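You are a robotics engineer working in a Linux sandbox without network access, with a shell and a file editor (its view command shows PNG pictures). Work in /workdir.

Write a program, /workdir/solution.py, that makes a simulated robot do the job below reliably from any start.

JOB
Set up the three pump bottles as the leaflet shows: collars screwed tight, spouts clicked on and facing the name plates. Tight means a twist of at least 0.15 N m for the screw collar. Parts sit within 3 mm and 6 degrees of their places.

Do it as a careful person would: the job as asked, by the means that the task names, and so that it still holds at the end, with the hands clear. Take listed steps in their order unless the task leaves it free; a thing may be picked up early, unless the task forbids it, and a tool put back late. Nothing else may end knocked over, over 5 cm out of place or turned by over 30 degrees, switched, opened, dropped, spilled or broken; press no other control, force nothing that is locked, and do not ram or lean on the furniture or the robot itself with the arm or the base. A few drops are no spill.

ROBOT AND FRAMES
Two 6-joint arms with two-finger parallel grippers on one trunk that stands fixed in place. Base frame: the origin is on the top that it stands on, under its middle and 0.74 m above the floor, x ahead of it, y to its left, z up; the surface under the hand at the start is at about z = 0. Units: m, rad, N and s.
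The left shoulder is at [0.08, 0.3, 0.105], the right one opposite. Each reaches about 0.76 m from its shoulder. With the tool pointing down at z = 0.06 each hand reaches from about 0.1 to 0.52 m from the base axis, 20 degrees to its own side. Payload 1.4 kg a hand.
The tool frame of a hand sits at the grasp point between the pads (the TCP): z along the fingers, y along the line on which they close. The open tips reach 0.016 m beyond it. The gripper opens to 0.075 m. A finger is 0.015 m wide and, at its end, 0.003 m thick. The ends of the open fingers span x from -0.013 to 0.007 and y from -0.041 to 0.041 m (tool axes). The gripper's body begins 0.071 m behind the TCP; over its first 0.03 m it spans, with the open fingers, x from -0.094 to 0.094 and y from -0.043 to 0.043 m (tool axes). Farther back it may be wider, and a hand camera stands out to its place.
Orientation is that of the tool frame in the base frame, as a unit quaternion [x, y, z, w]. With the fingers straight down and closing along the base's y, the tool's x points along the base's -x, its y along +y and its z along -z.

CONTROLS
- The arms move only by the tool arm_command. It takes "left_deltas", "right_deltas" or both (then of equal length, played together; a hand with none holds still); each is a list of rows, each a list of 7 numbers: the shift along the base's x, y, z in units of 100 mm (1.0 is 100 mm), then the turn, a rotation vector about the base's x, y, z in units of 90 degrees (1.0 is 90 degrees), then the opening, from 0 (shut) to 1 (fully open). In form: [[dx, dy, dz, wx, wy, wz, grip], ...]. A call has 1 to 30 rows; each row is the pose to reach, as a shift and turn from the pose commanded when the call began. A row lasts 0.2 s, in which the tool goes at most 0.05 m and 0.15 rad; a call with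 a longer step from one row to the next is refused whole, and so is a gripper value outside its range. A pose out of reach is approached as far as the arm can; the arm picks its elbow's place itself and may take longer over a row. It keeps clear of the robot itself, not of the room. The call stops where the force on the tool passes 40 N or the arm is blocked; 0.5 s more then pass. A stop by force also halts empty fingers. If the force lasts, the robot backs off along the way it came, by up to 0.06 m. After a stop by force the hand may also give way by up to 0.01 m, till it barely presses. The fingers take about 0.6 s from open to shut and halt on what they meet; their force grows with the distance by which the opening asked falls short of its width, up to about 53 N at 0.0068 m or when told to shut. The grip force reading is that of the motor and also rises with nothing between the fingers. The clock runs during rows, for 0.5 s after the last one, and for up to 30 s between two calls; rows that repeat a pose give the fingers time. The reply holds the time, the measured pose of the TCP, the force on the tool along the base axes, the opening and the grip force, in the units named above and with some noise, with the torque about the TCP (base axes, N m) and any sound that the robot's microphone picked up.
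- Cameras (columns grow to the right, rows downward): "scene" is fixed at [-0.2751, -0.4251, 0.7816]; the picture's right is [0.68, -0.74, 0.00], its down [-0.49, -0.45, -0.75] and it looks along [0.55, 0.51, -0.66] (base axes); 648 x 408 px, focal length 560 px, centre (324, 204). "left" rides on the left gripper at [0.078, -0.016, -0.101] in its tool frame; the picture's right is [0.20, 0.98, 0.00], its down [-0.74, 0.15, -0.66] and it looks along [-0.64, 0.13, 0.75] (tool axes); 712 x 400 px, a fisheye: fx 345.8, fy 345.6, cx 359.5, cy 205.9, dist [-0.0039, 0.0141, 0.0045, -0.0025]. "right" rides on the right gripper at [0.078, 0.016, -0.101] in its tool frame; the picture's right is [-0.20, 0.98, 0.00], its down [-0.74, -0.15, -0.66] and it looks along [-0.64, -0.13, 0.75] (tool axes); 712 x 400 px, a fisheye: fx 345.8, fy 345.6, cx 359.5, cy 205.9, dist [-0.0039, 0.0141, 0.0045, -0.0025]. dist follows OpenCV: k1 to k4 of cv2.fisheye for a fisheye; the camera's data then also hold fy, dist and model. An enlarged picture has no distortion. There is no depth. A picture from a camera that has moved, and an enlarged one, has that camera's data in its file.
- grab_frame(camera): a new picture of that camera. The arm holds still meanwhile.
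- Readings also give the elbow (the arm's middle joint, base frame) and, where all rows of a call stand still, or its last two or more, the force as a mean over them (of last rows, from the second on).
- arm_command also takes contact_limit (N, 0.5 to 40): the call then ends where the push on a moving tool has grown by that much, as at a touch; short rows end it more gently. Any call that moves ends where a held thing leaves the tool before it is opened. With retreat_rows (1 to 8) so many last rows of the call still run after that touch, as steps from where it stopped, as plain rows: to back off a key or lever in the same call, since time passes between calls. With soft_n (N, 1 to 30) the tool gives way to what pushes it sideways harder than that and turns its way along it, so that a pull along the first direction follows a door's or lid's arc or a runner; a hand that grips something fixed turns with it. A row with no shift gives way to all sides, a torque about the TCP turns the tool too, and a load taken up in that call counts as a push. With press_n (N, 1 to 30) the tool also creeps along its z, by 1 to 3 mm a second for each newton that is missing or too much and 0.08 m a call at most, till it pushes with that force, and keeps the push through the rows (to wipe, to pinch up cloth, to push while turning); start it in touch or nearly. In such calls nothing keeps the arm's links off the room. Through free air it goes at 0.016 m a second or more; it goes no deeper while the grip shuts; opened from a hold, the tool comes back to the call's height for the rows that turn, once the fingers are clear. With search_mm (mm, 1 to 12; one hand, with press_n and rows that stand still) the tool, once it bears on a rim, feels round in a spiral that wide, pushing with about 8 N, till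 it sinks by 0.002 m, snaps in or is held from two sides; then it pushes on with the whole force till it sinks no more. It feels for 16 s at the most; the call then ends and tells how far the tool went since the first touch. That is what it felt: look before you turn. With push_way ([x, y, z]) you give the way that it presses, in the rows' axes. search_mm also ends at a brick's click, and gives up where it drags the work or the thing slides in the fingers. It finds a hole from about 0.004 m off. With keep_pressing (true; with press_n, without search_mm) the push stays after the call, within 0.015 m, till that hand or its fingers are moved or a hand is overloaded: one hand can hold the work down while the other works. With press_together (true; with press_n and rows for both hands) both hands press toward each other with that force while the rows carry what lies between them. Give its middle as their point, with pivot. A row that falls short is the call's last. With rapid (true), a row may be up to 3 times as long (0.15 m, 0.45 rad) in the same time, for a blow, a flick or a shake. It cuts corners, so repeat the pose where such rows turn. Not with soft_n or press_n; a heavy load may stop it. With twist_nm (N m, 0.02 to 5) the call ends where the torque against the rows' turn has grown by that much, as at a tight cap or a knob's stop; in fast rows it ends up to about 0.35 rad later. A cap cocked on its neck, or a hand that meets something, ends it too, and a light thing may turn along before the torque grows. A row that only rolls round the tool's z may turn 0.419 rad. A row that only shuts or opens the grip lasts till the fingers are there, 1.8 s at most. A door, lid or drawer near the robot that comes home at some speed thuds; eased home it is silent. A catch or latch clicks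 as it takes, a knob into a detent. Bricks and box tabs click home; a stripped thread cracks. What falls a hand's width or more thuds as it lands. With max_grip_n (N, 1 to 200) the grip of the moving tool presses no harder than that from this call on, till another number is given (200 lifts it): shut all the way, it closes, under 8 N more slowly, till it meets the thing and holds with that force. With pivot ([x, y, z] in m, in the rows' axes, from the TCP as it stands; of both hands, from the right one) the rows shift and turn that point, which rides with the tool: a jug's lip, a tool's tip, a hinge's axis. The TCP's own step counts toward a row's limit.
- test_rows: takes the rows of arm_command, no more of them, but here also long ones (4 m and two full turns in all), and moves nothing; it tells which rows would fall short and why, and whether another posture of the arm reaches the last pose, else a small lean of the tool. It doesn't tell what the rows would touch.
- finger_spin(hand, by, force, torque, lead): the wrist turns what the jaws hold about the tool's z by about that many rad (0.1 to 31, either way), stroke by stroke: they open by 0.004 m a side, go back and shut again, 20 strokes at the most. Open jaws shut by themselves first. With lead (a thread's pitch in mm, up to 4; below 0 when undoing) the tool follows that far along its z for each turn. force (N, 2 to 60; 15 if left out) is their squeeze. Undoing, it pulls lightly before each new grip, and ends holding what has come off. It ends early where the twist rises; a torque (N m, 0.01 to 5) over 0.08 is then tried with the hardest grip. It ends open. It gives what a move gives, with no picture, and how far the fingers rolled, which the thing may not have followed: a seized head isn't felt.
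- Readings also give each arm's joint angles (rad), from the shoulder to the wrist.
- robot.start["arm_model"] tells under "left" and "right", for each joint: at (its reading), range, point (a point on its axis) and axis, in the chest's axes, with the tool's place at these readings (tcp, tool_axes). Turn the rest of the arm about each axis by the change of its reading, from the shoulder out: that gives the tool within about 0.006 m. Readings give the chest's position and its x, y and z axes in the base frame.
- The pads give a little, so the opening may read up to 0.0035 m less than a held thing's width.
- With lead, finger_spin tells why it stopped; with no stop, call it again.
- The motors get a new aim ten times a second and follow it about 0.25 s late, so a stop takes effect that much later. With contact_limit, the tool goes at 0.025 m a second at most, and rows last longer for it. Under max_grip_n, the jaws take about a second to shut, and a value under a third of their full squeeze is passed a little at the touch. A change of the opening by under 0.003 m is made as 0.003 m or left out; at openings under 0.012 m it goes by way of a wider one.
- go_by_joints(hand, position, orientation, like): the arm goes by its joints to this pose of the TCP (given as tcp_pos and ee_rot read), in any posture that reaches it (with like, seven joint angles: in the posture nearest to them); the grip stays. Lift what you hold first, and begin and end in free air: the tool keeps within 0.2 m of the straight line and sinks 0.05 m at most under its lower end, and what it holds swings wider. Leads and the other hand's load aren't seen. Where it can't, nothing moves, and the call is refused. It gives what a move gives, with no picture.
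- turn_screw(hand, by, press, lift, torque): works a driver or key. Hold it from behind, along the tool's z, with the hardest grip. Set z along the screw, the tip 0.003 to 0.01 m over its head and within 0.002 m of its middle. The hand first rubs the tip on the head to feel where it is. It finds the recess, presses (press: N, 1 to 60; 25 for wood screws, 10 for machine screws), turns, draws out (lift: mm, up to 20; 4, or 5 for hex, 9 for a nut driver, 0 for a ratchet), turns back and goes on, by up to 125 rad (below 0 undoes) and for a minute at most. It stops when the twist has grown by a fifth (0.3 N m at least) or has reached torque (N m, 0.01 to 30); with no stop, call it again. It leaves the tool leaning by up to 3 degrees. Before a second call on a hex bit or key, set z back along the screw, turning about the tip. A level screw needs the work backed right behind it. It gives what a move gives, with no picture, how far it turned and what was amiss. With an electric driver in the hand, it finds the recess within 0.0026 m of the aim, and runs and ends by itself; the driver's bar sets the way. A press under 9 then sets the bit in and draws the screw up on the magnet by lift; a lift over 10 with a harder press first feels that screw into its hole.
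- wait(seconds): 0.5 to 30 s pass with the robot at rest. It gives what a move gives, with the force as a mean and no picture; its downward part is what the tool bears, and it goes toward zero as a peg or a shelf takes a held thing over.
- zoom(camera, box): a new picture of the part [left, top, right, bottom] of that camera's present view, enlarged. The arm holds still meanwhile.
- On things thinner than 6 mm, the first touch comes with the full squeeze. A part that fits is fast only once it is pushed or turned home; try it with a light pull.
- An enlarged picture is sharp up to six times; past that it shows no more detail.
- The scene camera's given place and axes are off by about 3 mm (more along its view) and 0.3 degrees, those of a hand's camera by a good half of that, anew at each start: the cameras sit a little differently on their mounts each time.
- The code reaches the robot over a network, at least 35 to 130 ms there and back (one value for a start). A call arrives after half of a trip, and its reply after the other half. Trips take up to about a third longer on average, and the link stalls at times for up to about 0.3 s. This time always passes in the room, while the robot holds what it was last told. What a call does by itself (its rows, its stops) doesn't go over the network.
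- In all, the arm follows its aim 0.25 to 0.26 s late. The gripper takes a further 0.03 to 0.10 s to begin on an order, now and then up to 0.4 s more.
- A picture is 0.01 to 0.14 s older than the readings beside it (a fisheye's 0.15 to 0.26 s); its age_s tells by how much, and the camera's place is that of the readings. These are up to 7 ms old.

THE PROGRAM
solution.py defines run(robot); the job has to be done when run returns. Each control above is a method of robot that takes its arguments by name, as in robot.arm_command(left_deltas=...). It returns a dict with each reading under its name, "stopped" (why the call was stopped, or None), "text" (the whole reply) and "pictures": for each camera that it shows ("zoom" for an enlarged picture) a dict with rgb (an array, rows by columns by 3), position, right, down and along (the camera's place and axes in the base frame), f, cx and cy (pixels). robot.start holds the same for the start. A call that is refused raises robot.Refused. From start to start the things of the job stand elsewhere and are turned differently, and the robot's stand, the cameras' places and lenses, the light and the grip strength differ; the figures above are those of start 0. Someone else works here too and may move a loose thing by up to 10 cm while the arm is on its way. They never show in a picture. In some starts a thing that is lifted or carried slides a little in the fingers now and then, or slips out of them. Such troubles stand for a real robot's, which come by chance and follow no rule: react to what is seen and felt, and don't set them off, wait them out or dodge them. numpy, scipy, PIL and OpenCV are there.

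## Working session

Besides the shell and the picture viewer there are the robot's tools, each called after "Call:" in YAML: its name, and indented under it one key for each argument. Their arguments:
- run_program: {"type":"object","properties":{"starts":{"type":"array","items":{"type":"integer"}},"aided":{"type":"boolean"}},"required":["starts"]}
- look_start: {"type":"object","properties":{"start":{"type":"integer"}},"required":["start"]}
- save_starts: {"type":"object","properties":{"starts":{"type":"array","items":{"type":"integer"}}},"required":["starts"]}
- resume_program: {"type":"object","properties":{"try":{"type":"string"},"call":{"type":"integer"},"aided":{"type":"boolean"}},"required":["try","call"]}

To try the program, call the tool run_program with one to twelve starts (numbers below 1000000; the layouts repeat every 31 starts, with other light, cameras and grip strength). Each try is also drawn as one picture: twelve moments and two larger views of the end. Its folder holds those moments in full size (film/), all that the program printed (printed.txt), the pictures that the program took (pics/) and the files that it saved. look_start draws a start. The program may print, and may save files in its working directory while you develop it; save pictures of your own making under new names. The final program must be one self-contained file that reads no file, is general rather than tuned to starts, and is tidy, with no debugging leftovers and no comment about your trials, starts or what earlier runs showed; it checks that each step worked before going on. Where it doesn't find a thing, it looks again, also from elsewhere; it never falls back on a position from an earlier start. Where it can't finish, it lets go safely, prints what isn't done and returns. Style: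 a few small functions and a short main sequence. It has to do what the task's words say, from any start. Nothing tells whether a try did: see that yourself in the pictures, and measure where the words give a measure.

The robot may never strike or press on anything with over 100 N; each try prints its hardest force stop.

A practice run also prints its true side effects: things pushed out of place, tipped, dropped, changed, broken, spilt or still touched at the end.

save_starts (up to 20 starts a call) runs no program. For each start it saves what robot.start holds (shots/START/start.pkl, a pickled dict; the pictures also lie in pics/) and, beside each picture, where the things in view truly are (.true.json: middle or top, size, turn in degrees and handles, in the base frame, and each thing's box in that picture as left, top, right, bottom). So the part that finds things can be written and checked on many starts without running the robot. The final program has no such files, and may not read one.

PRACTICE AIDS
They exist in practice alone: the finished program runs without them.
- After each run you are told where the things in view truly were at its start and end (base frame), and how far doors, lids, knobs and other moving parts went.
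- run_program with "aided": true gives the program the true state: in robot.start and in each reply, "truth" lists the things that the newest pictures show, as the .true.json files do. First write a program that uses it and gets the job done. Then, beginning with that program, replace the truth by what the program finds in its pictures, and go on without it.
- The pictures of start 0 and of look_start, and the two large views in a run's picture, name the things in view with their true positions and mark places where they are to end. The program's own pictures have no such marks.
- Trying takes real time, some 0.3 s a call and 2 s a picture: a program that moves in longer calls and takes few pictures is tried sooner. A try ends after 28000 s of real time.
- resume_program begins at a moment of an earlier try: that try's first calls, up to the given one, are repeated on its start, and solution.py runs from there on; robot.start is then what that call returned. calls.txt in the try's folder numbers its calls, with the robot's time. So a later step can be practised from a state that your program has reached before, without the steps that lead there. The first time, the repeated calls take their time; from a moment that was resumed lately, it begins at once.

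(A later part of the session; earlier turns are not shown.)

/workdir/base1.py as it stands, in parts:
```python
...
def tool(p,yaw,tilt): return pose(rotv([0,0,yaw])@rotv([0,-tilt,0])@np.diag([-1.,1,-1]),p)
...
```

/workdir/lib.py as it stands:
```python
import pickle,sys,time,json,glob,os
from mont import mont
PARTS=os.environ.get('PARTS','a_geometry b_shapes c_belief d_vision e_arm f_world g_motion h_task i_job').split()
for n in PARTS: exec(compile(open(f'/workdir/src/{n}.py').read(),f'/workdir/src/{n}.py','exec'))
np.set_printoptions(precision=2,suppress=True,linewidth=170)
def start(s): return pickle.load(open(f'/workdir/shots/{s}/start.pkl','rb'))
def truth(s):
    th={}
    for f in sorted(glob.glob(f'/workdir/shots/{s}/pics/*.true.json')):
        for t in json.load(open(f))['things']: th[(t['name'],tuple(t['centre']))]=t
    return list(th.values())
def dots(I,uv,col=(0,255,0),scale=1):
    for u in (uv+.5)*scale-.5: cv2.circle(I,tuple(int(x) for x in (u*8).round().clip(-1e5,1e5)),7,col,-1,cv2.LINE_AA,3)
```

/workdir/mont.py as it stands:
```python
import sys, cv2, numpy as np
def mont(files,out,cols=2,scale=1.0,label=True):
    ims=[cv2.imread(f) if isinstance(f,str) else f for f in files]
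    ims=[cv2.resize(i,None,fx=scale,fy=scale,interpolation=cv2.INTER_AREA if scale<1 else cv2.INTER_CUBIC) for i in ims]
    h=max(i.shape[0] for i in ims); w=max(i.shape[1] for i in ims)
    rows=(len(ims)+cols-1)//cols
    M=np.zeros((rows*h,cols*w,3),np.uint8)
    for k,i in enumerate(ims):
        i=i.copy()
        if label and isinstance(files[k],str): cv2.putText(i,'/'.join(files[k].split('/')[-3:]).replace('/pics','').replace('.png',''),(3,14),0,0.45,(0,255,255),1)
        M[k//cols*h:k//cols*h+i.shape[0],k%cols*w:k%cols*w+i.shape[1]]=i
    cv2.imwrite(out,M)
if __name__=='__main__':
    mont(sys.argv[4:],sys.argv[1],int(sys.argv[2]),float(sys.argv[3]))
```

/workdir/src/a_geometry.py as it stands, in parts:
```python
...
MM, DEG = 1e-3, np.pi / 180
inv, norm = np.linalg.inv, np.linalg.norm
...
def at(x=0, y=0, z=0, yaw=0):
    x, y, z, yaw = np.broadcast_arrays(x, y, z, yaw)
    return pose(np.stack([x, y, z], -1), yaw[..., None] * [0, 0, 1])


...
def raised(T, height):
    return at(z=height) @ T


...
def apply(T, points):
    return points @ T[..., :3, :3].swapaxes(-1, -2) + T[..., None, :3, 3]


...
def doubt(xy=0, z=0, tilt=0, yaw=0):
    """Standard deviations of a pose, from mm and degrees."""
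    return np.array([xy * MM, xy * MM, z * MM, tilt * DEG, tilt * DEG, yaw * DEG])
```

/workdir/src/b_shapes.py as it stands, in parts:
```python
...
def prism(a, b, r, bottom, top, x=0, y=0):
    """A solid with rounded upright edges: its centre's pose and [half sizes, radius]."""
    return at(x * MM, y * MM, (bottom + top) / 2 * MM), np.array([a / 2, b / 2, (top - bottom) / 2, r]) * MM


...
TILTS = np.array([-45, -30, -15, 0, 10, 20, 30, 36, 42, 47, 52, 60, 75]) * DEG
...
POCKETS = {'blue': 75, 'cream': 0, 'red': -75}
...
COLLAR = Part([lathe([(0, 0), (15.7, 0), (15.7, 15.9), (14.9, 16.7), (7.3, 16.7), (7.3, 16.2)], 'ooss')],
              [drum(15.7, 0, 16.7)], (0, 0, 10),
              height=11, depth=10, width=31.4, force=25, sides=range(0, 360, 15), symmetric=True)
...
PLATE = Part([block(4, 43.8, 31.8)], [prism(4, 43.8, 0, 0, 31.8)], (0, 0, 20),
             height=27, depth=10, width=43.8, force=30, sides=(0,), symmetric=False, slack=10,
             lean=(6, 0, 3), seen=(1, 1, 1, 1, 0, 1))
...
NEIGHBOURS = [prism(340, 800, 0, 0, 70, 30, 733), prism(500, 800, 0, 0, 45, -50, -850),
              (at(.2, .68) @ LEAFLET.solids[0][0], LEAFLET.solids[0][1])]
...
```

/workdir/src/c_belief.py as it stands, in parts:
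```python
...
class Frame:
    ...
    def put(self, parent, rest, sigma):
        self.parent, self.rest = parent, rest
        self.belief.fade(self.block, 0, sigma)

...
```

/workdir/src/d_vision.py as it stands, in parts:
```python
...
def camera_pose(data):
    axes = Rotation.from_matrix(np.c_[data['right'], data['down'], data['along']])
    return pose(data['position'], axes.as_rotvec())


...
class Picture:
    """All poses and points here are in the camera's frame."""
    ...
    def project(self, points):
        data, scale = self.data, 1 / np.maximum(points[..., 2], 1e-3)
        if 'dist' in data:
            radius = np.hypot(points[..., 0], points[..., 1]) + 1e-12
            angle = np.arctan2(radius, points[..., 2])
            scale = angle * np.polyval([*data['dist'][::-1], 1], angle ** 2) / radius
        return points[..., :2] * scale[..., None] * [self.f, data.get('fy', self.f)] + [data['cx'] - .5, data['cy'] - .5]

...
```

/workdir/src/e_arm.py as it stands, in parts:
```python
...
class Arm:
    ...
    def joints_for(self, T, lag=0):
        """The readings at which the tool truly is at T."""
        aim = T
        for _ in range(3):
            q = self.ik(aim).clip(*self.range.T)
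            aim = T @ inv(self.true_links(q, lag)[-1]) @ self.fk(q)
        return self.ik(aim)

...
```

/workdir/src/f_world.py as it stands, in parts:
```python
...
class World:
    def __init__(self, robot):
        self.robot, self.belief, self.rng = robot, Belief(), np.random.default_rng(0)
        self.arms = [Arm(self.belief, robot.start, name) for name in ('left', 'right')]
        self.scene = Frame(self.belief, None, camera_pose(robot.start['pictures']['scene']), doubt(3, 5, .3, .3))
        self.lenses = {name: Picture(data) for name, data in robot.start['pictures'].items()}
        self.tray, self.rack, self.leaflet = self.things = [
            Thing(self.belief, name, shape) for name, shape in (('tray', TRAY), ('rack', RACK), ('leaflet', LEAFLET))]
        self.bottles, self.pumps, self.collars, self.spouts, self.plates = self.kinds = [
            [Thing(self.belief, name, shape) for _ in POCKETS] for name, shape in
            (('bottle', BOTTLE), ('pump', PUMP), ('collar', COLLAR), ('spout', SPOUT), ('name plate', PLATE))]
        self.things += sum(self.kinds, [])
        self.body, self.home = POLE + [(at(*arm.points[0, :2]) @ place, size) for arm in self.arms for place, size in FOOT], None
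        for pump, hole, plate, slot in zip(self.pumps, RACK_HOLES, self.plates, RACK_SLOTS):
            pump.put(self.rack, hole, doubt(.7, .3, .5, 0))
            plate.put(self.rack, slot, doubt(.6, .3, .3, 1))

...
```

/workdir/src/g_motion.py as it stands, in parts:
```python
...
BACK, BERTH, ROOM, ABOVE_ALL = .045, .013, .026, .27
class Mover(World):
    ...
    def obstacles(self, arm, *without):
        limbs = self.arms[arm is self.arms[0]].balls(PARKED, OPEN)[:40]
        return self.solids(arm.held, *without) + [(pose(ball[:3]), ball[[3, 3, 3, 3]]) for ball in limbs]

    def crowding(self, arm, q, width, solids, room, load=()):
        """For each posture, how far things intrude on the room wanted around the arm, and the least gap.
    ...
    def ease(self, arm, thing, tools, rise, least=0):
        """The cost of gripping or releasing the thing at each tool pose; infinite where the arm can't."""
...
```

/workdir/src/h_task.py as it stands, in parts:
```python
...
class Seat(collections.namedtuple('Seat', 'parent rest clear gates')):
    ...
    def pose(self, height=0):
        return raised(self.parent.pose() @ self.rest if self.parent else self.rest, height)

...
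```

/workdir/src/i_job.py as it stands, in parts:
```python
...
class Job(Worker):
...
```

```bash
cd /workdir && python3 - <<'E'
import cv2, numpy as np, glob
fs = sorted(glob.glob('runs/052_start23/film/*.png'))
ims=[cv2.imread(fs[k]) for k in (0,4,5,6,7,11)]
print(ims[0].shape)
h,w=ims[0].shape[:2]
ims=[cv2.resize(i[int(.3*h):int(.85*h), int(.25*w):int(.8*w)],(640,400),interpolation=cv2.INTER_CUBIC) for i in ims]
cv2.imwrite('/tmp/a.png',np.vstack([np.hstack(ims[k:k+2]) for k in (0,2,4)]))
E
grep -n "go_by_joints" runs/052_start23/calls.txt; ls runs/052_start23/pics | sed -n '1,12p'
```

```text
(400, 640, 3)
14:14 28.3 s go_by_joints
15:15 29.7 s go_by_joints
93:93 176.2 s go_by_joints
557:557 1021.2 s go_by_joints
000_left.json
000_left.png
000_right.json
000_right.png
000_scene.json
000_scene.png
001_scene.json
001_scene.png
002_zoom.json
002_zoom.png
004_zoom.json
004_zoom.png
```

View /tmp/a.png

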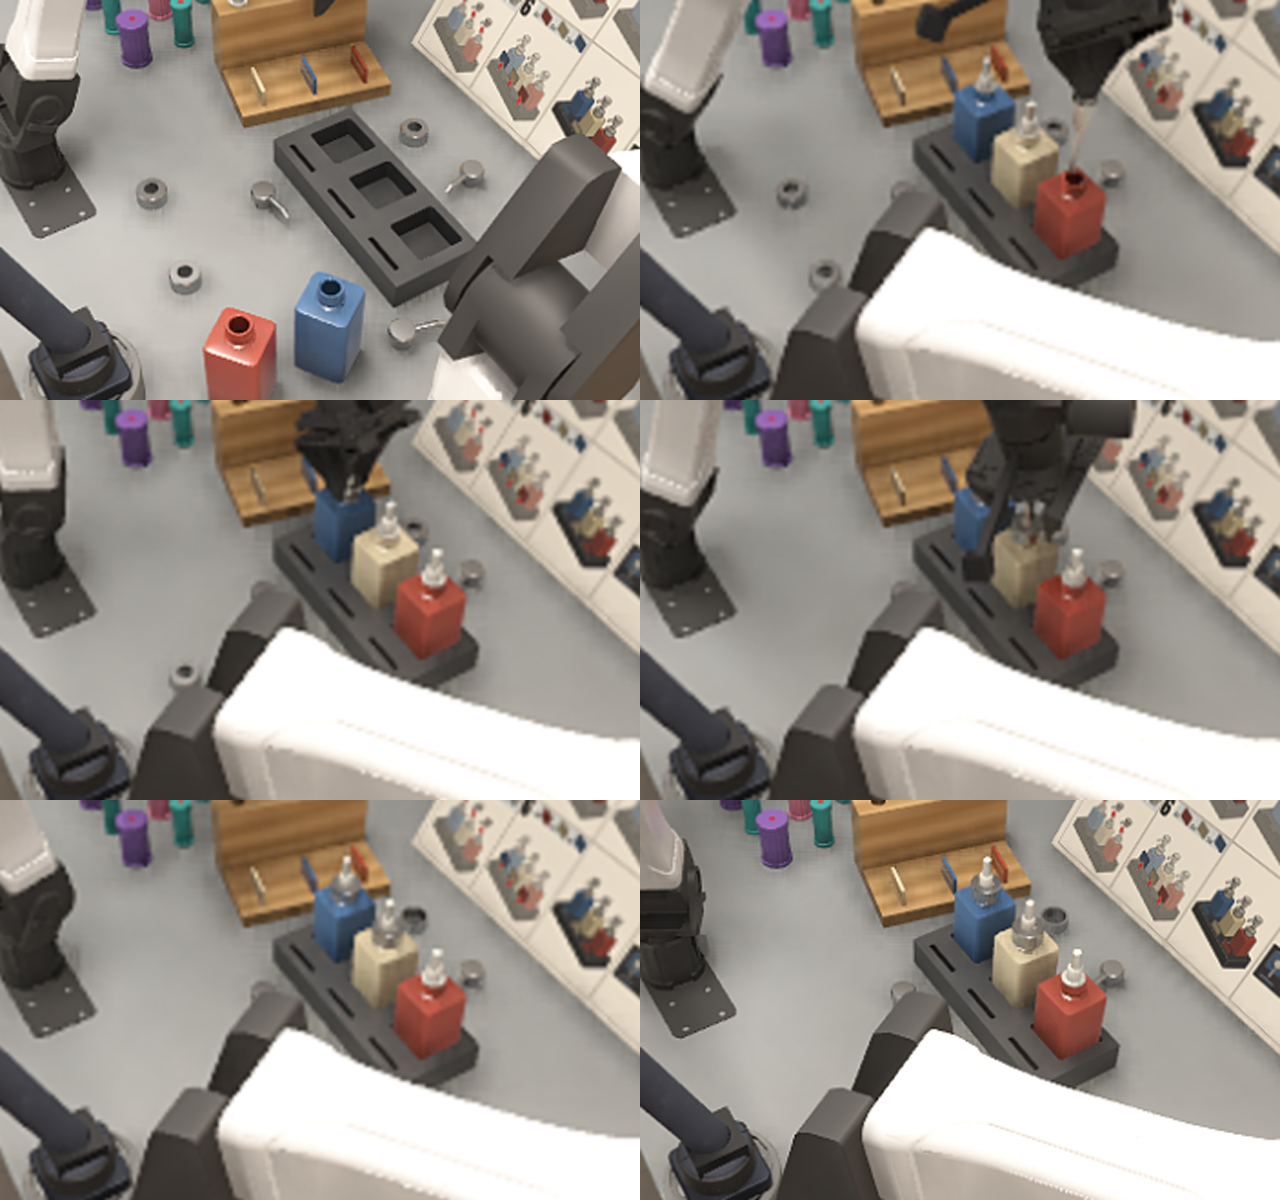

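```bash
cd /workdir && ls shots | tr '\n' ' '; python3 - <<'E'
from lib import *
for s in (25,28):
    print(s)
    for t in truth(s):
        if any(k in t['name'] for k in ('caddy','drying','leaflet','collar')): print('  ',t['name'], t['centre'], t['yaw'])
E
grep -h "robot's body" runs/05*/printed.txt runs/04*/printed.txt | cut -c1-420 | head -8
```

```text
0 1 10 11 12 13 14 15 16 17 18 19 2 3 4 5 6 7 8 9 25
28
   [519 arm_command] left hand out of reach, approached as far as the arm can: row 2 (row 2: the arm would meet the robot's body; short by 0.006 m and 0.035 rad)
   [520 arm_command] left hand out of reach, approached as far as the arm can: row 4 (row 4: the arm would meet the robot's body; short by 0.003 m and 0.017 rad)
   [521 arm_command] left hand out of reach, approached as far as the arm can: row 3 (row 3: the arm would meet the robot's body; short by 0.003 m and 0.017 rad)
   [522 arm_command] left hand out of reach, approached as far as the arm can: row 3 (row 3: the arm would meet the robot's body; short by 0.004 m and 0.017 rad)
   [523 arm_command] left hand out of reach, approached as far as the arm can: row 5 (row 5: the arm would meet the robot's body; short by 0.003 m and 0.017 rad)
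   [524 arm_command] left hand out of reach, approached as far as the arm can: row 3 (row 3: the arm would meet the robot's body; short by 0.003 m and 0.017 rad)
   [800 arm_command] left hand out of reach, approached as far as the arm can: row 3 (row 3: the arm would meet the robot's body; short by 0.003 m and 0.0 rad)
   [876 arm_command] left hand out of reach, approached as far as the arm can: row 4 (row 4: the arm would meet the robot's body; short by 0.013 m and 0.0 rad)
```

View /workdir/runs/052_start28/film.png

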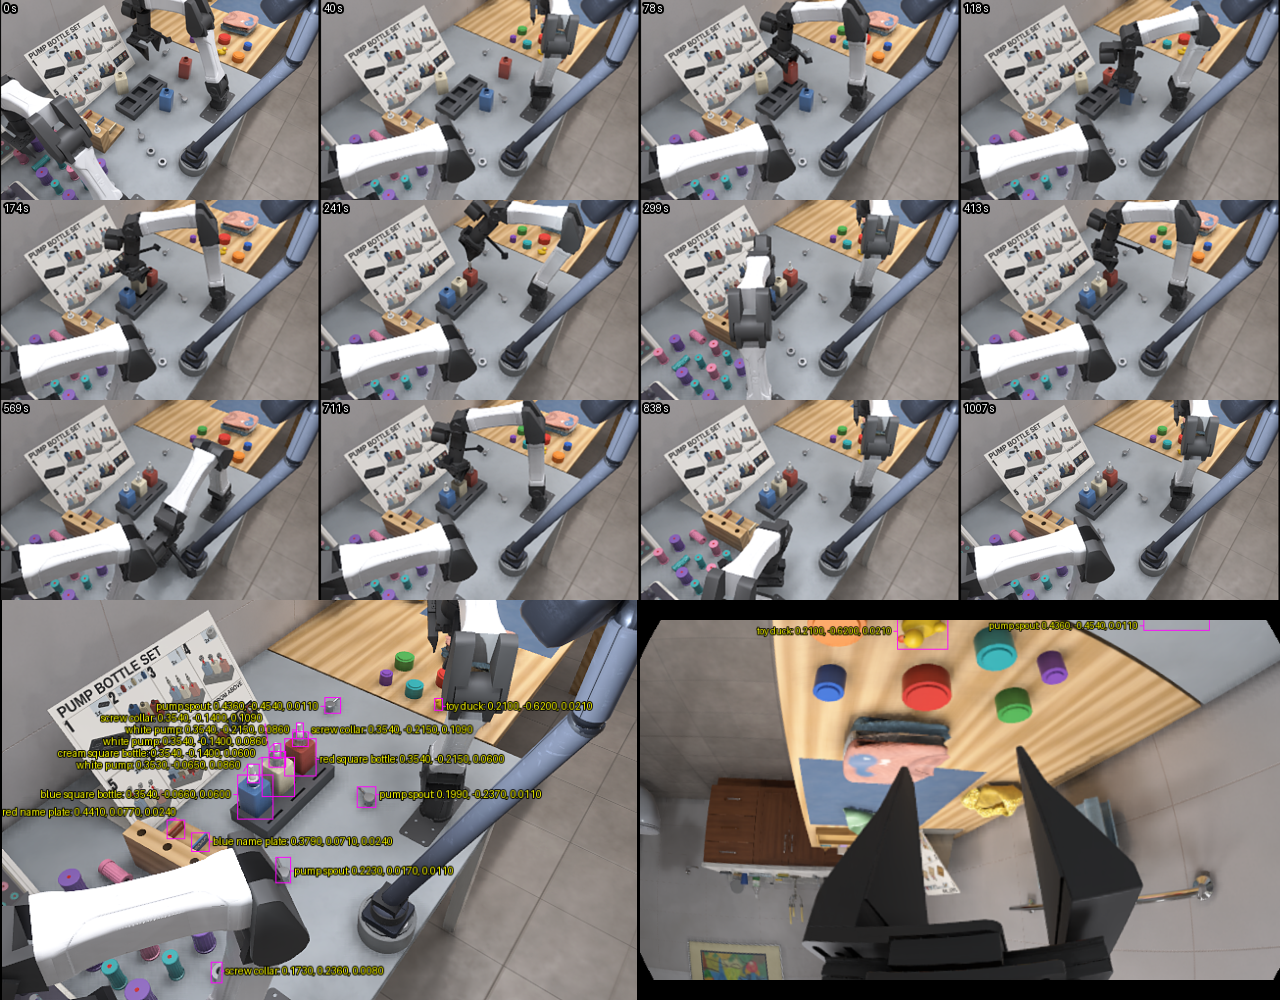

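View /workdir/runs/052_start25/film.png

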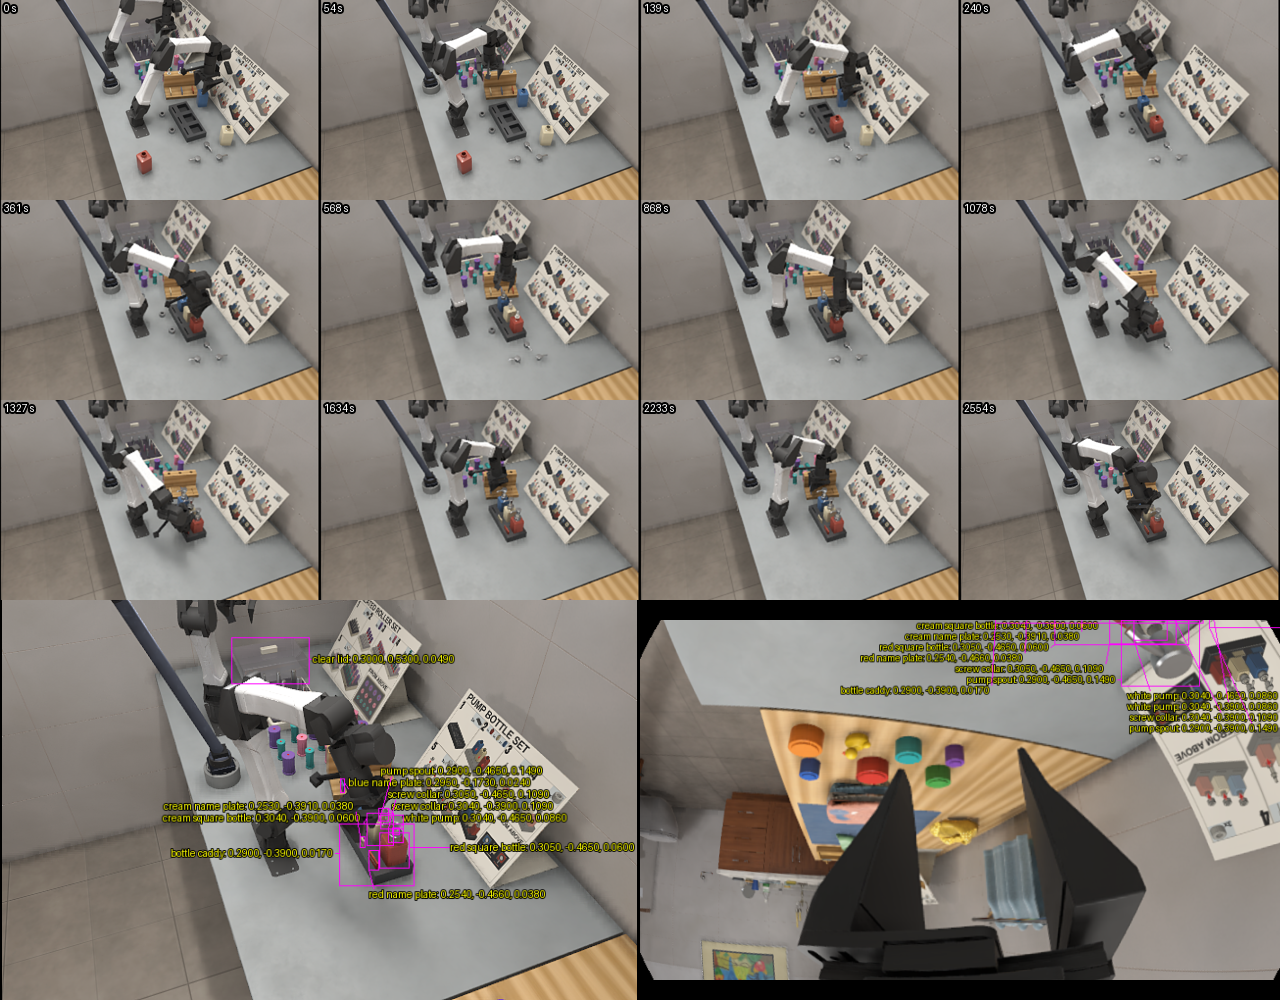

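Call:
save_starts:
  starts: [20,21,22,23,24,25,26,27,28,29,30,56,59]

```text
shots/20: start.pkl, pics/000_scene.true.json, pics/000_right.true.json, pics/000_left.true.json
shots/21: start.pkl, pics/000_scene.true.json, pics/000_right.true.json, pics/000_left.true.json
shots/22: start.pkl, pics/000_scene.true.json, pics/000_right.true.json, pics/000_left.true.json
shots/23: start.pkl, pics/000_scene.true.json, pics/000_right.true.json, pics/000_left.true.json
shots/24: start.pkl, pics/000_scene.true.json, pics/000_right.true.json, pics/000_left.true.json
shots/25: start.pkl, pics/000_scene.true.json, pics/000_right.true.json, pics/000_left.true.json
shots/26: start.pkl, pics/000_scene.true.json, pics/000_right.true.json, pics/000_left.true.json
shots/27: start.pkl, pics/000_scene.true.json, pics/000_right.true.json, pics/000_left.true.json
shots/28: start.pkl, pics/000_scene.true.json, pics/000_right.true.json, pics/000_left.true.json
shots/29: start.pkl, pics/000_scene.true.json, pics/000_right.true.json, pics/000_left.true.json
shots/30: start.pkl, pics/000_scene.true.json, pics/000_right.true.json, pics/000_left.true.json
shots/56: start.pkl, pics/000_scene.true.json, pics/000_right.true.json, pics/000_left.true.json
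shots/59: start.pkl, pics/000_scene.true.json, pics/000_right.true.json, pics/000_left.true.json
```

```bash
cd /workdir && cat > synth.py <<'E'
from lib import *
class R:
    Refused = RuntimeError
    def __init__(s, st): s.start = st
def world(n):
    w = Job(R(start(n))); th = truth(n)
    def get(k): return [t for t in th if k in t['name']]
    def P(t, dyaw=0): return at(t['centre'][0], t['centre'][1], 0, (t['yaw'] + dyaw) * DEG)
    return w, get, P
E
python3 - <<'E'
from synth import *
for s in (25,56,28,59):
    print(s)
    for t in truth(s):
        if any(k in t['name'] for k in ('caddy','drying','leaflet','collar')) or (s==28 and 'roller' in t['name']): print('  ',t['name'], t['centre'], t['yaw'])
E
```

```text
25
   screw collar [0.201, -0.418, 0.008] -108.0
   screw collar [0.196, -0.298, 0.008] 77.0
   leaflet [0.584, 0.28, 0.133] -90.0
56
   screw collar [0.142, -0.128, 0.008] 178.0
   screw collar [0.201, -0.418, 0.008] -108.0
   screw collar [0.196, -0.298, 0.008] 77.0
28
   screw collar [0.087, 0.063, 0.008] 92.0
   screw collar [0.173, 0.236, 0.008] 72.0
   screw collar [0.146, 0.052, 0.008] 165.0
   small hair roller [0.363, 0.278, 0.031] 90.0
59
   screw collar [0.087, 0.063, 0.008] 92.0
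   screw collar [0.146, 0.052, 0.008] 165.0
```

```bash
cd /workdir && cat >> synth.py <<'E'
def staged(n, tray, pump, yaw, upto):
    w = Job(R(start(n))); s = doubt(.1)
    w.home = at(*tray); w.tray.put(None, w.home, s)
    w.rack.put(None, at(*pump, 0, yaw * DEG) @ at(0, -.0424), s)
    w.leaflet.put(None, w.home @ at(.19), s)
    for things in w.kinds[:upto]:
        for t, c in zip(things, POCKETS):
            seat = w.seat(t.shape, c); t.put(seat.parent, seat.rest, s); w.seated[t.shape, c] = t
    return w
def dissect(w, arm, thing, tool, rise):
    q = arm.joints_for(raised(tool, np.array([0, .2, .5, 1]) * max(rise, BACK)))
    crowd, gap, berth = w.crowding(arm, q, thing.shape.gape, w.obstacles(arm, thing), .006)
    m = np.minimum(q - arm.range[:, 0], arm.range[:, 1] - q)
    return f"q {(q[0]/DEG).round()} margin {(m.min(1)/DEG).round()} j{m.min(0).argmin()} gap {(gap/MM).round()} berth {(berth/MM).round()} cost {w.ease(arm, thing, tool[None], rise)[0]:.1f}"
E
python3 - <<'E'
from synth import *
w = staged(25, (.29,-.39), (.371,-.116), -14, 4)
arm = w.arms[1]; print(arm.range/DEG)
for c in POCKETS:
    seat = w.seat(PLATE, c); print(c, seat.pose()[:3,3])
    for k in range(3,len(TILTS)):
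        print('  ', round(TILTS[k]/DEG), dissect(w, arm, w.plates[0], seat.pose() @ PLATE.grasps[k,0], seat.clear))
E
```

```text
[[-148.  173.]
 [ -88.  118.]
 [  29.  175.]
 [ -88.   88.]
 [   2.  178.]
 [-118.  118.]]
blue [ 0.25 -0.32  0.02]
   0 q [ -4.  -6. 125.  60.  90.  -4.] margin [28. 25. 22. 17.] j3 gap [-25. -24. -20.   3.] berth [26. 25. 25. 29.] cost inf
   10 q [ -4. -16. 133.  54.  89.  -4.] margin [34. 32. 29. 24.] j3 gap [-25. -20. -12.  11.] berth [11. 16. 21. 22.] cost inf
   20 q [ -5. -27. 140.  47.  88.  -5.] margin [35. 37. 36. 30.] j3 gap [-20. -16.  -8.  14.] berth [-14.  -9.  -0.  17.] cost inf
   30 q [ -6. -39. 148.  41.  87.  -5.] margin [27. 29. 32. 37.] j2 gap [-25. -22. -15.   1.] berth [-34. -31. -24.  -8.] cost inf
   36 q [ -7. -46. 152.  38.  86.  -6.] margin [23. 25. 28. 33.] j2 gap [-31. -32. -28. -14.] berth [-40. -41. -37. -23.] cost inf
   42 q [ -8. -54. 157.  35.  85.  -6.] margin [18. 20. 23. 29.] j2 gap [-30. -34. -36. -27.] berth [-39. -43. -45. -36.] cost inf
   47 q [ -9. -61. 160.  34.  83.  -6.] margin [15. 17. 20. 25.] j2 gap [-24. -30. -37. -36.] berth [-34. -39. -46. -45.] cost inf
   52 q [-10. -68. 164.  33.  82.  -6.] margin [11. 13. 16. 22.] j2 gap [-23. -27. -32. -40.] berth [-33. -37. -41. -49.] cost inf
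   60 q [-13. -82. 169.  33.  78.  -7.] margin [ 6.  7.  9. 12.] j2 gap [-28. -26. -27. -33.] berth [-37. -35. -37. -42.] cost inf
   75 q [ -24. -118.  177.   47.   67.   -6.] margin [-30. -26. -20. -12.] j1 gap [-84. -66. -41. -22.] berth [-47. -41. -30. -32.] cost inf
cream [ 0.25 -0.39  0.02]
   0 q [-21.  -2. 122.  60.  90. -21.] margin [28. 26. 22. 17.] j3 gap [-25. -24. -20.   3.] berth [43. 42. 43. 46.] cost inf
   10 q [-24. -11. 129.  53.  86. -23.] margin [35. 33. 29. 24.] j3 gap [-25. -20. -12.  11.] berth [34. 38. 41. 41.] cost inf
   20 q [-27. -21. 136.  47.  81. -26.] margin [39. 39. 36. 31.] j3 gap [-20. -16.  -8.  14.] berth [15. 19. 25. 38.] cost inf
   30 q [-32. -30. 144.  40.  75. -29.] margin [31. 33. 36. 37.] j2 gap [-14. -10.   1.  19.] berth [ 2.  3.  7. 18.] cost inf
   36 q [-36. -35. 148.  37.  70. -30.] margin [27. 29. 32. 37.] j2 gap [-11.  -3.   7.  16.] berth [-3. -3. -1.  7.] cost inf
   42 q [-40. -41. 152.  34.  65. -32.] margin [23. 25. 28. 33.] j2 gap [-2.  3.  3.  8.] berth [-3. -5. -6. -1.] cost inf
   47 q [-44. -45. 156.  31.  60. -33.] margin [19. 21. 24. 29.] j2 gap [7. 6. 2. 3.] berth [ 0. -3. -7. -6.] cost 10.3
   52 q [-48. -48. 159.  28.  54. -34.] margin [16. 18. 21. 26.] j2 gap [-3.  5.  4.  1.] berth [-12.  -4.  -5.  -8.] cost inf
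   60 q [-55. -54. 165.  24.  45. -36.] margin [10. 12. 15. 20.] j2 gap [-15. -12.  -1.   3.] berth [-24. -21. -10.  -6.] cost inf
   75 q [-69. -60. 176.  11.  25. -34.] margin [-1.  1.  4.  9.] j2 gap [-24. -15.  -7.  -6.] berth [-16. -16. -16. -15.] cost inf
red [ 0.25 -0.47  0.02]
   0 q [-35.   6. 114.  61.  90. -35.] margin [27. 25. 22. 17.] j3 gap [-25. -24. -20.   3.] berth [84. 84. 84. 87.] cost inf
   10 q [-39.  -2. 121.  53.  84. -38.] margin [35. 32. 29. 24.] j3 gap [-25. -20. -12.  11.] berth [87. 86. 85. 86.] cost inf
   20 q [-43.  -9. 128.  47.  76. -42.] margin [41. 39. 36. 31.] j3 gap [-20. -16.  -8.  14.] berth [75. 77. 81. 88.] cost inf
   30 q [-49. -16. 135.  40.  68. -45.] margin [40. 42. 42. 37.] j3 gap [-14. -10.   1.  19.] berth [53. 61. 70. 76.] cost inf
   36 q [-53. -19. 139.  37.  62. -47.] margin [36. 38. 41. 40.] j2 gap [-11.  -3.   7.  20.] berth [40. 47. 59. 69.] cost inf
   42 q [-57. -21. 142.  33.  56. -49.] margin [33. 34. 37. 42.] j2 gap [-2.  3. 15. 20.] berth [27. 34. 45. 64.] cost inf
   47 q [-60. -23. 146.  30.  51. -50.] margin [29. 31. 34. 38.] j2 gap [ 7. 11. 20. 20.] berth [18. 24. 34. 53.] cost 1.7
   52 q [-64. -24. 149.  26.  45. -51.] margin [26. 28. 31. 35.] j2 gap [ 7. 16. 20. 20.] berth [11. 15. 24. 42.] cost 1.9
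   60 q [-69. -25. 154.  20.  36. -53.] margin [21. 23. 26. 30.] j2 gap [ 7. 16. 20. 20.] berth [ 6.  7. 12. 26.] cost 2.9
   75 q [-78. -21. 163.   1.  19. -51.] margin [12. 14. 16. 17.] j2 gap [-24. -15.  -1.  18.] berth [9. 9. 9. 9.] cost inf
```

```bash
cd /workdir && python3 - <<'E'
from synth import *
w = staged(28, (.34,-.14), (.373,.143), 5, 2)
c = w.collars[0]; c.put(None, at(.173,.236), doubt(.1))
w.spouts[0].put(None, at(.235,.01,0,147*DEG), doubt(.1))
g = COLLAR.grasps[:len(TILTS)]
def show():
  for arm in w.arms:
    e = w.ease(arm, c, c.pose() @ g, COLLAR.rise)
    print(arm.name, np.isfinite(e).sum())
    for k in np.argsort(e, None)[:6]:
        i, j = np.unravel_index(k, e.shape)
        if np.isfinite(e[i,j]): print('  ', round(TILTS[i]/DEG), j*15, dissect(w, arm, c, c.pose() @ g[i,j], .045))
show()
arm = w.arms[1]
for i in range(3,13):
    for j in (5,6,7): print(round(TILTS[i]/DEG), j*15, dissect(w, arm, c, c.pose() @ g[i,j], .045))
NEIGHBOURS.pop(0); show()
E
python3 - <<'E'
import cv2, numpy as np, glob, os
fs = sorted(glob.glob('/workdir/runs/052_start28/pics/*_left.png'))
print([os.path.basename(f) for f in fs])
ims=[cv2.imread(f) for f in fs[-2:]] + [cv2.resize(cv2.imread(f'/workdir/shots/{n}/pics/000_scene.png'),(712,400)) for n in (59,56)]
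cv2.imwrite('/tmp/a.png',np.vstack([np.hstack(ims[:2]),np.hstack(ims[2:])]))
E
```

```text
left 4
   30 0 q [ 45. -53. 159.  52. 111.  41.] margin [16. 18. 21. 26.] j2 gap [0. 1. 5. 8.] berth [-9. -8. -4. -1.] cost 13.4
   42 30 q [ 70. -30. 154.  64. 131. 103.] margin [15. 15. 15. 11.] j3 gap [1. 2. 3. 3.] berth [-7. -7. -7. -8.] cost 13.8
   -15 225 q [ 68. -24. 152.  58. 104. -66.] margin [23. 25. 23. 17.] j3 gap [2. 2. 2. 2.] berth [-8.  0.  1.  2.] cost 13.9
   47 30 q [ 76. -24. 154.  67. 135. 113.] margin [5. 5. 5. 5.] j5 gap [2. 1. 2. 2.] berth [-7. -8. -7. -9.] cost 15.2
right 0
0 75 q [78. 75. 14. 92. 90.  3.] margin [-15. -15. -15. -15.] j2 gap [-21. -18. -15.  -0.] berth [ 8. 10. 15. 22.] cost inf
0 90 q [ 79.  75.  14.  92.  90. -11.] margin [-15. -15. -15. -15.] j2 gap [-15. -12.  -7.   0.] berth [ 5.  7. 11. 17.] cost inf
0 105 q [ 80.  75.  14.  92.  90. -25.] margin [-15. -15. -15. -15.] j2 gap [-14.  -8.  -2.   6.] berth [-4.  0.  5. 14.] cost inf
10 75 q [78. 73. 14. 83. 91.  3.] margin [-15. -15. -15. -15.] j2 gap [-18. -16. -10.  -2.] berth [14. 17. 20. 24.] cost inf
10 90 q [ 78.  73.  14.  83.  88. -11.] margin [-15. -15. -15. -15.] j2 gap [-15. -14.  -8.  -1.] berth [15. 17. 21. 25.] cost inf
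10 105 q [ 79.  73.  14.  84.  86. -26.] margin [-15. -15. -15. -15.] j2 gap [-16. -15.  -9.  -2.] berth [11. 14. 18. 23.] cost inf
20 75 q [78. 62. 34. 64. 91.  3.] margin [  5.   1. -10. -15.] j2 gap [-17. -14.  -9.  -4.] berth [22. 26. 31. 35.] cost inf
20 90 q [ 78.  63.  33.  65.  86. -12.] margin [  4.  -0. -15. -15.] j2 gap [-16. -16. -11.  -3.] berth [25. 28. 33. 34.] cost inf
20 105 q [ 77.  66.  27.  70.  81. -26.] margin [ -2. -11. -15. -15.] j2 gap [-19. -16. -12.  -3.] berth [25. 29. 31. 33.] cost inf
30 75 q [78. 46. 66. 38. 92.  3.] margin [37. 35. 33. 28.] j2 gap [-15. -12.  -8.  -4.] berth [18. 23. 29. 37.] cost inf
30 90 q [ 77.  47.  65.  39.  83. -11.] margin [36. 34. 32. 27.] j2 gap [-19. -16. -11.  -5.] berth [23. 27. 32. 37.] cost inf
30 105 q [ 76.  49.  61.  44.  76. -26.] margin [32. 30. 27. 22.] j2 gap [-21. -19. -14.  -6.] berth [28. 31. 33. 37.] cost inf
36 75 q [79. 41. 78. 25. 92.  3.] margin [49. 48. 46. 42.] j2 gap [-15. -13.  -8.  -4.] berth [16. 21. 27. 37.] cost inf
36 90 q [ 76.  41.  77.  27.  82. -11.] margin [48. 47. 45. 41.] j2 gap [-22. -16. -11.  -5.] berth [22. 26. 31. 37.] cost inf
36 105 q [ 74.  44.  72.  32.  73. -26.] margin [43. 42. 40. 36.] j2 gap [-22. -22. -15.  -7.] berth [30. 32. 34. 37.] cost inf
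42 75 q [79. 37. 88. 13. 92.  3.] margin [59. 58. 56. 53.] j2 gap [-13. -10.  -7.  -3.] berth [13. 18. 25. 37.] cost inf
42 90 q [ 76.  37.  87.  15.  81. -11.] margin [58. 57. 55. 52.] j2 gap [-19. -16. -11.  -5.] berth [20. 24. 30. 37.] cost inf
42 105 q [ 73.  40.  82.  21.  69. -25.] margin [53. 52. 50. 47.] j2 gap [-25. -23. -16.  -7.] berth [30. 33. 34. 38.] cost inf
47 75 q [79. 34. 95.  4. 93.  3.] margin [66. 66. 64. 61.] j2 gap [-14. -12.  -8.  -3.] berth [11. 15. 23. 36.] cost inf
47 90 q [ 75.  35.  94.   5.  79. -10.] margin [65. 64. 63. 60.] j2 gap [-21. -16. -14.  -5.] berth [19. 23. 29. 37.] cost inf
47 105 q [ 73.  37.  89.  11.  67. -23.] margin [60. 59. 58. 55.] j2 gap [-25. -23. -16.  -7.] berth [30. 33. 34. 38.] cost inf
52 75 q [ 79.  32. 102.  -6.  93.   2.] margin [73. 72. 71. 69.] j2 gap [-12. -10.  -7.  -3.] berth [ 7. 12. 21. 35.] cost inf
52 90 q [ 75.  33. 101.  -5.  78.  -9.] margin [72. 71. 70. 67.] j2 gap [-17. -16. -16.  -6.] berth [18. 21. 28. 37.] cost inf
52 105 q [ 72.  35.  96.   2.  64. -22.] margin [62. 62. 62. 62.] j2 gap [-25. -24. -17.  -7.] berth [31. 33. 35. 37.] cost inf
60 75 q [ 79.  31. 111. -22.  93.   2.] margin [64. 64. 65. 67.] j2 gap [-24. -15.  -7.  -3.] berth [ 1.  6. 15. 32.] cost inf
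60 90 q [ 74.  32. 110. -21.  77.  -8.] margin [65. 66. 67. 69.] j2 gap [-24. -16. -15.  -6.] berth [17. 19. 24. 37.] cost inf
60 105 q [ 70.  34. 105. -13.  60. -19.] margin [58. 58. 58. 58.] j4 gap [-24. -24. -22.  -9.] berth [31. 33. 35. 37.] cost inf
75 75 q [ 79.  35. 123. -53.  94.   1.] margin [35. 37. 40. 45.] j3 gap [-62. -53. -39. -17.] berth [-1. -1.  4. 21.] cost inf
75 90 q [ 73.  35. 122. -51.  74.  -4.] margin [37. 38. 41. 46.] j3 gap [-62. -53. -39. -17.] berth [18. 18. 20. 30.] cost inf
75 105 q [ 68.  37. 116. -45.  54. -11.] margin [43. 45. 47. 52.] j3 gap [-62. -53. -39. -17.] berth [33. 34. 35. 37.] cost inf
left 75
   0 30 q [ 16. -22. 146.  56.  90.  46.] margin [29. 30. 26. 20.] j3 gap [ 5. 14. 25. 29.] berth [18. 16. 15. 18.] cost 0.3
   0 270 q [ 44. -22. 146.  56.  90. -46.] margin [29. 30. 26. 20.] j3 gap [ 5. 14. 25. 28.] berth [17. 15. 14. 17.] cost 0.3
   0 15 q [ 19. -20. 145.  55.  90.  34.] margin [30. 31. 27. 21.] j3 gap [ 5. 14. 27. 37.] berth [24. 25. 24. 26.] cost 0.3
   10 15 q [ 26. -30. 150.  53.  97.  40.] margin [25. 27. 29. 23.] j3 gap [ 4. 13. 24. 27.] berth [16. 14. 13. 17.] cost 0.3
   0 45 q [ 13. -25. 148.  57.  90.  58.] margin [27. 29. 25. 19.] j3 gap [ 5. 14. 19. 22.] berth [11.  9.  8. 11.] cost 0.4
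   -15 45 q [  1. -11. 144.  58.  79.  45.] margin [30. 27. 23. 18.] j3 gap [ 4. 13. 26. 30.] berth [21. 19. 17. 19.] cost 0.4
right 24
   30 60 q [ 80.  48.  63.  40. 100.  17.] margin [34. 33. 30. 25.] j2 gap [ 3. 12. 22. 23.] berth [16. 21. 28. 38.] cost 2.0
   30 105 q [ 76.  49.  61.  44.  76. -26.] margin [32. 30. 27. 22.] j2 gap [ 3. 12. 17. 19.] berth [28. 31. 33. 37.] cost 2.0
   30 45 q [ 81.  51.  58.  47. 107.  32.] margin [29. 27. 24. 18.] j2 gap [ 3. 12. 19. 19.] berth [17. 22. 29. 41.] cost 2.0
   30 75 q [78. 46. 66. 38. 92.  3.] margin [37. 35. 33. 28.] j2 gap [ 3. 12. 15. 17.] berth [18. 23. 29. 37.] cost 2.0
   30 90 q [ 77.  47.  65.  39.  83. -11.] margin [36. 34. 32. 27.] j2 gap [ 3. 12. 13. 16.] berth [23. 27. 32. 37.] cost 2.0
   30 120 q [ 74.  53.  52.  52.  69. -42.] margin [23. 21. 18. 11.] j2 gap [ 3. 12. 24. 26.] berth [28. 31. 34. 39.] cost 2.1
['000_left.png', '019_left.png', '021_left.png', '171_left.png', '174_left.png', '176_left.png', '182_left.png', '199_left.png', '201_left.png', '204_left.png', '210_left.png', '231_left.png', '432_left.png', '441_left.png', '452_left.png', '461_left.png']
```

View /tmp/a.png

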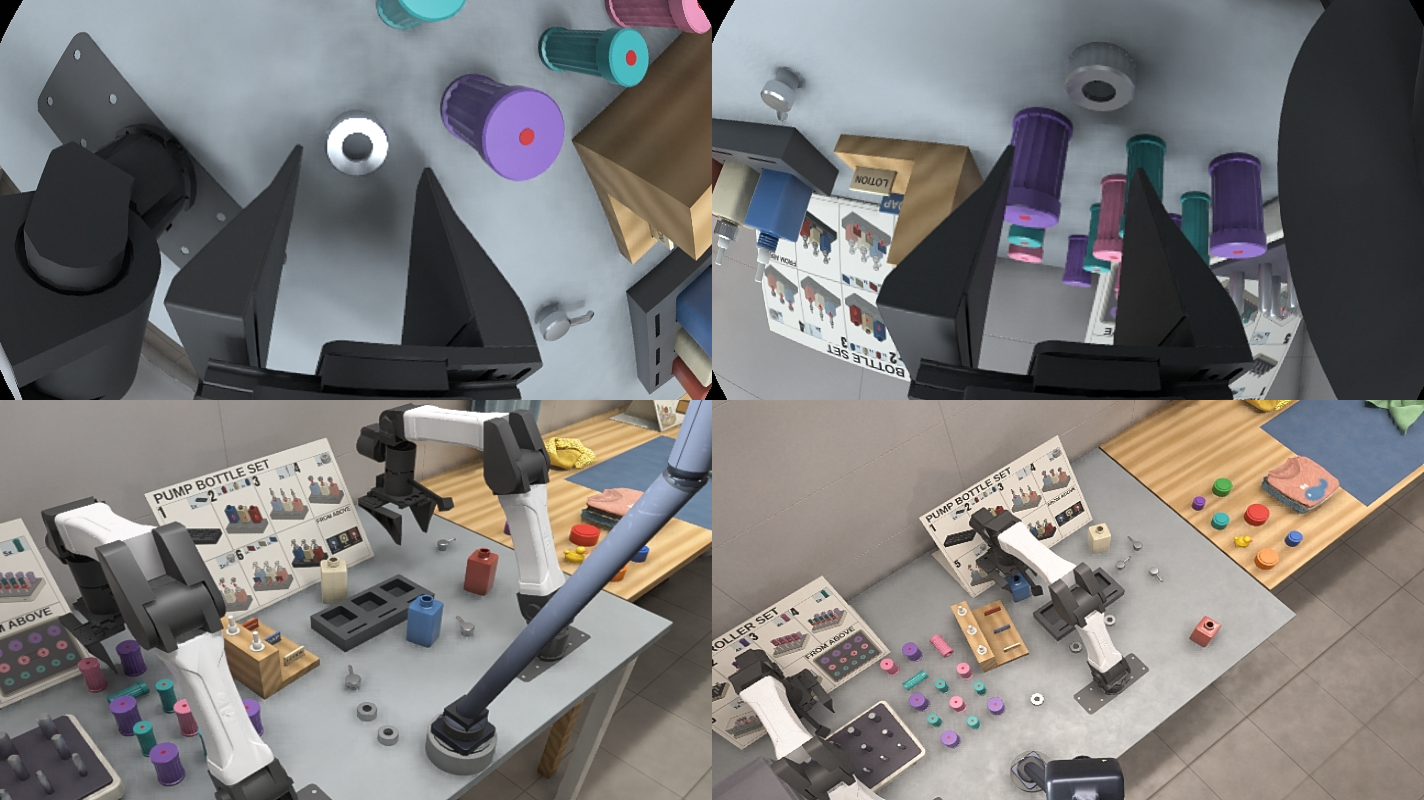

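```bash
cd /workdir && python3 - <<'E'
from synth import *
import json
# back-project roller tops in start 56's scene picture
st = start(56); d = st['pictures']['scene']; C = camera_pose(d)
I = cv2.resize(d['rgb'][200:380,140:330,::-1],None,fx=5,fy=5,interpolation=cv2.INTER_CUBIC)
p = Picture(d); home = at(.29,-.39)
def draw(pts, col):
    uv = (p.project(apply(inv(C) @ home, np.array(pts)*MM)) + .5 - [140,200])*5
    cv2.polylines(I,[uv.round().astype(np.int32)],False,col,1,cv2.LINE_AA)
draw([(200,333,62),(-140,333,62),(-140,600,62)],(0,255,0))
draw([(200,333,62),(-125,333,62),(-125,600,62)],(0,0,255))
cv2.imwrite('/tmp/a.png',I)
for x0 in (-140,-130,-125):
  for r in (0, 25):
    NEIGHBOURS[0] = prism(200-x0, 800, r, 0, 64, (200+x0)/2, 733)
    w = staged(28, (.34,-.14), (.373,.143), 5, 2)
    c = w.collars[0]; c.put(None, at(.173,.236), doubt(.1)); g = COLLAR.grasps[:len(TILTS)]
    print(x0, r, [(np.isfinite(e).sum(), e.min().round(1)) for arm in w.arms for e in [w.ease(arm, c, c.pose() @ g, COLLAR.rise)]])
E
```

```text
-140 0 [(np.int64(4), np.float64(13.2)), (np.int64(0), np.float64(inf))]
-140 25 [(np.int64(5), np.float64(12.7)), (np.int64(0), np.float64(inf))]
-130 0 [(np.int64(11), np.float64(4.6)), (np.int64(5), np.float64(3.0))]
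-130 25 [(np.int64(12), np.float64(3.6)), (np.int64(5), np.float64(3.0))]
-125 0 [(np.int64(16), np.float64(1.9)), (np.int64(10), np.float64(2.4))]
-125 25 [(np.int64(17), np.float64(1.8)), (np.int64(10), np.float64(2.4))]
```

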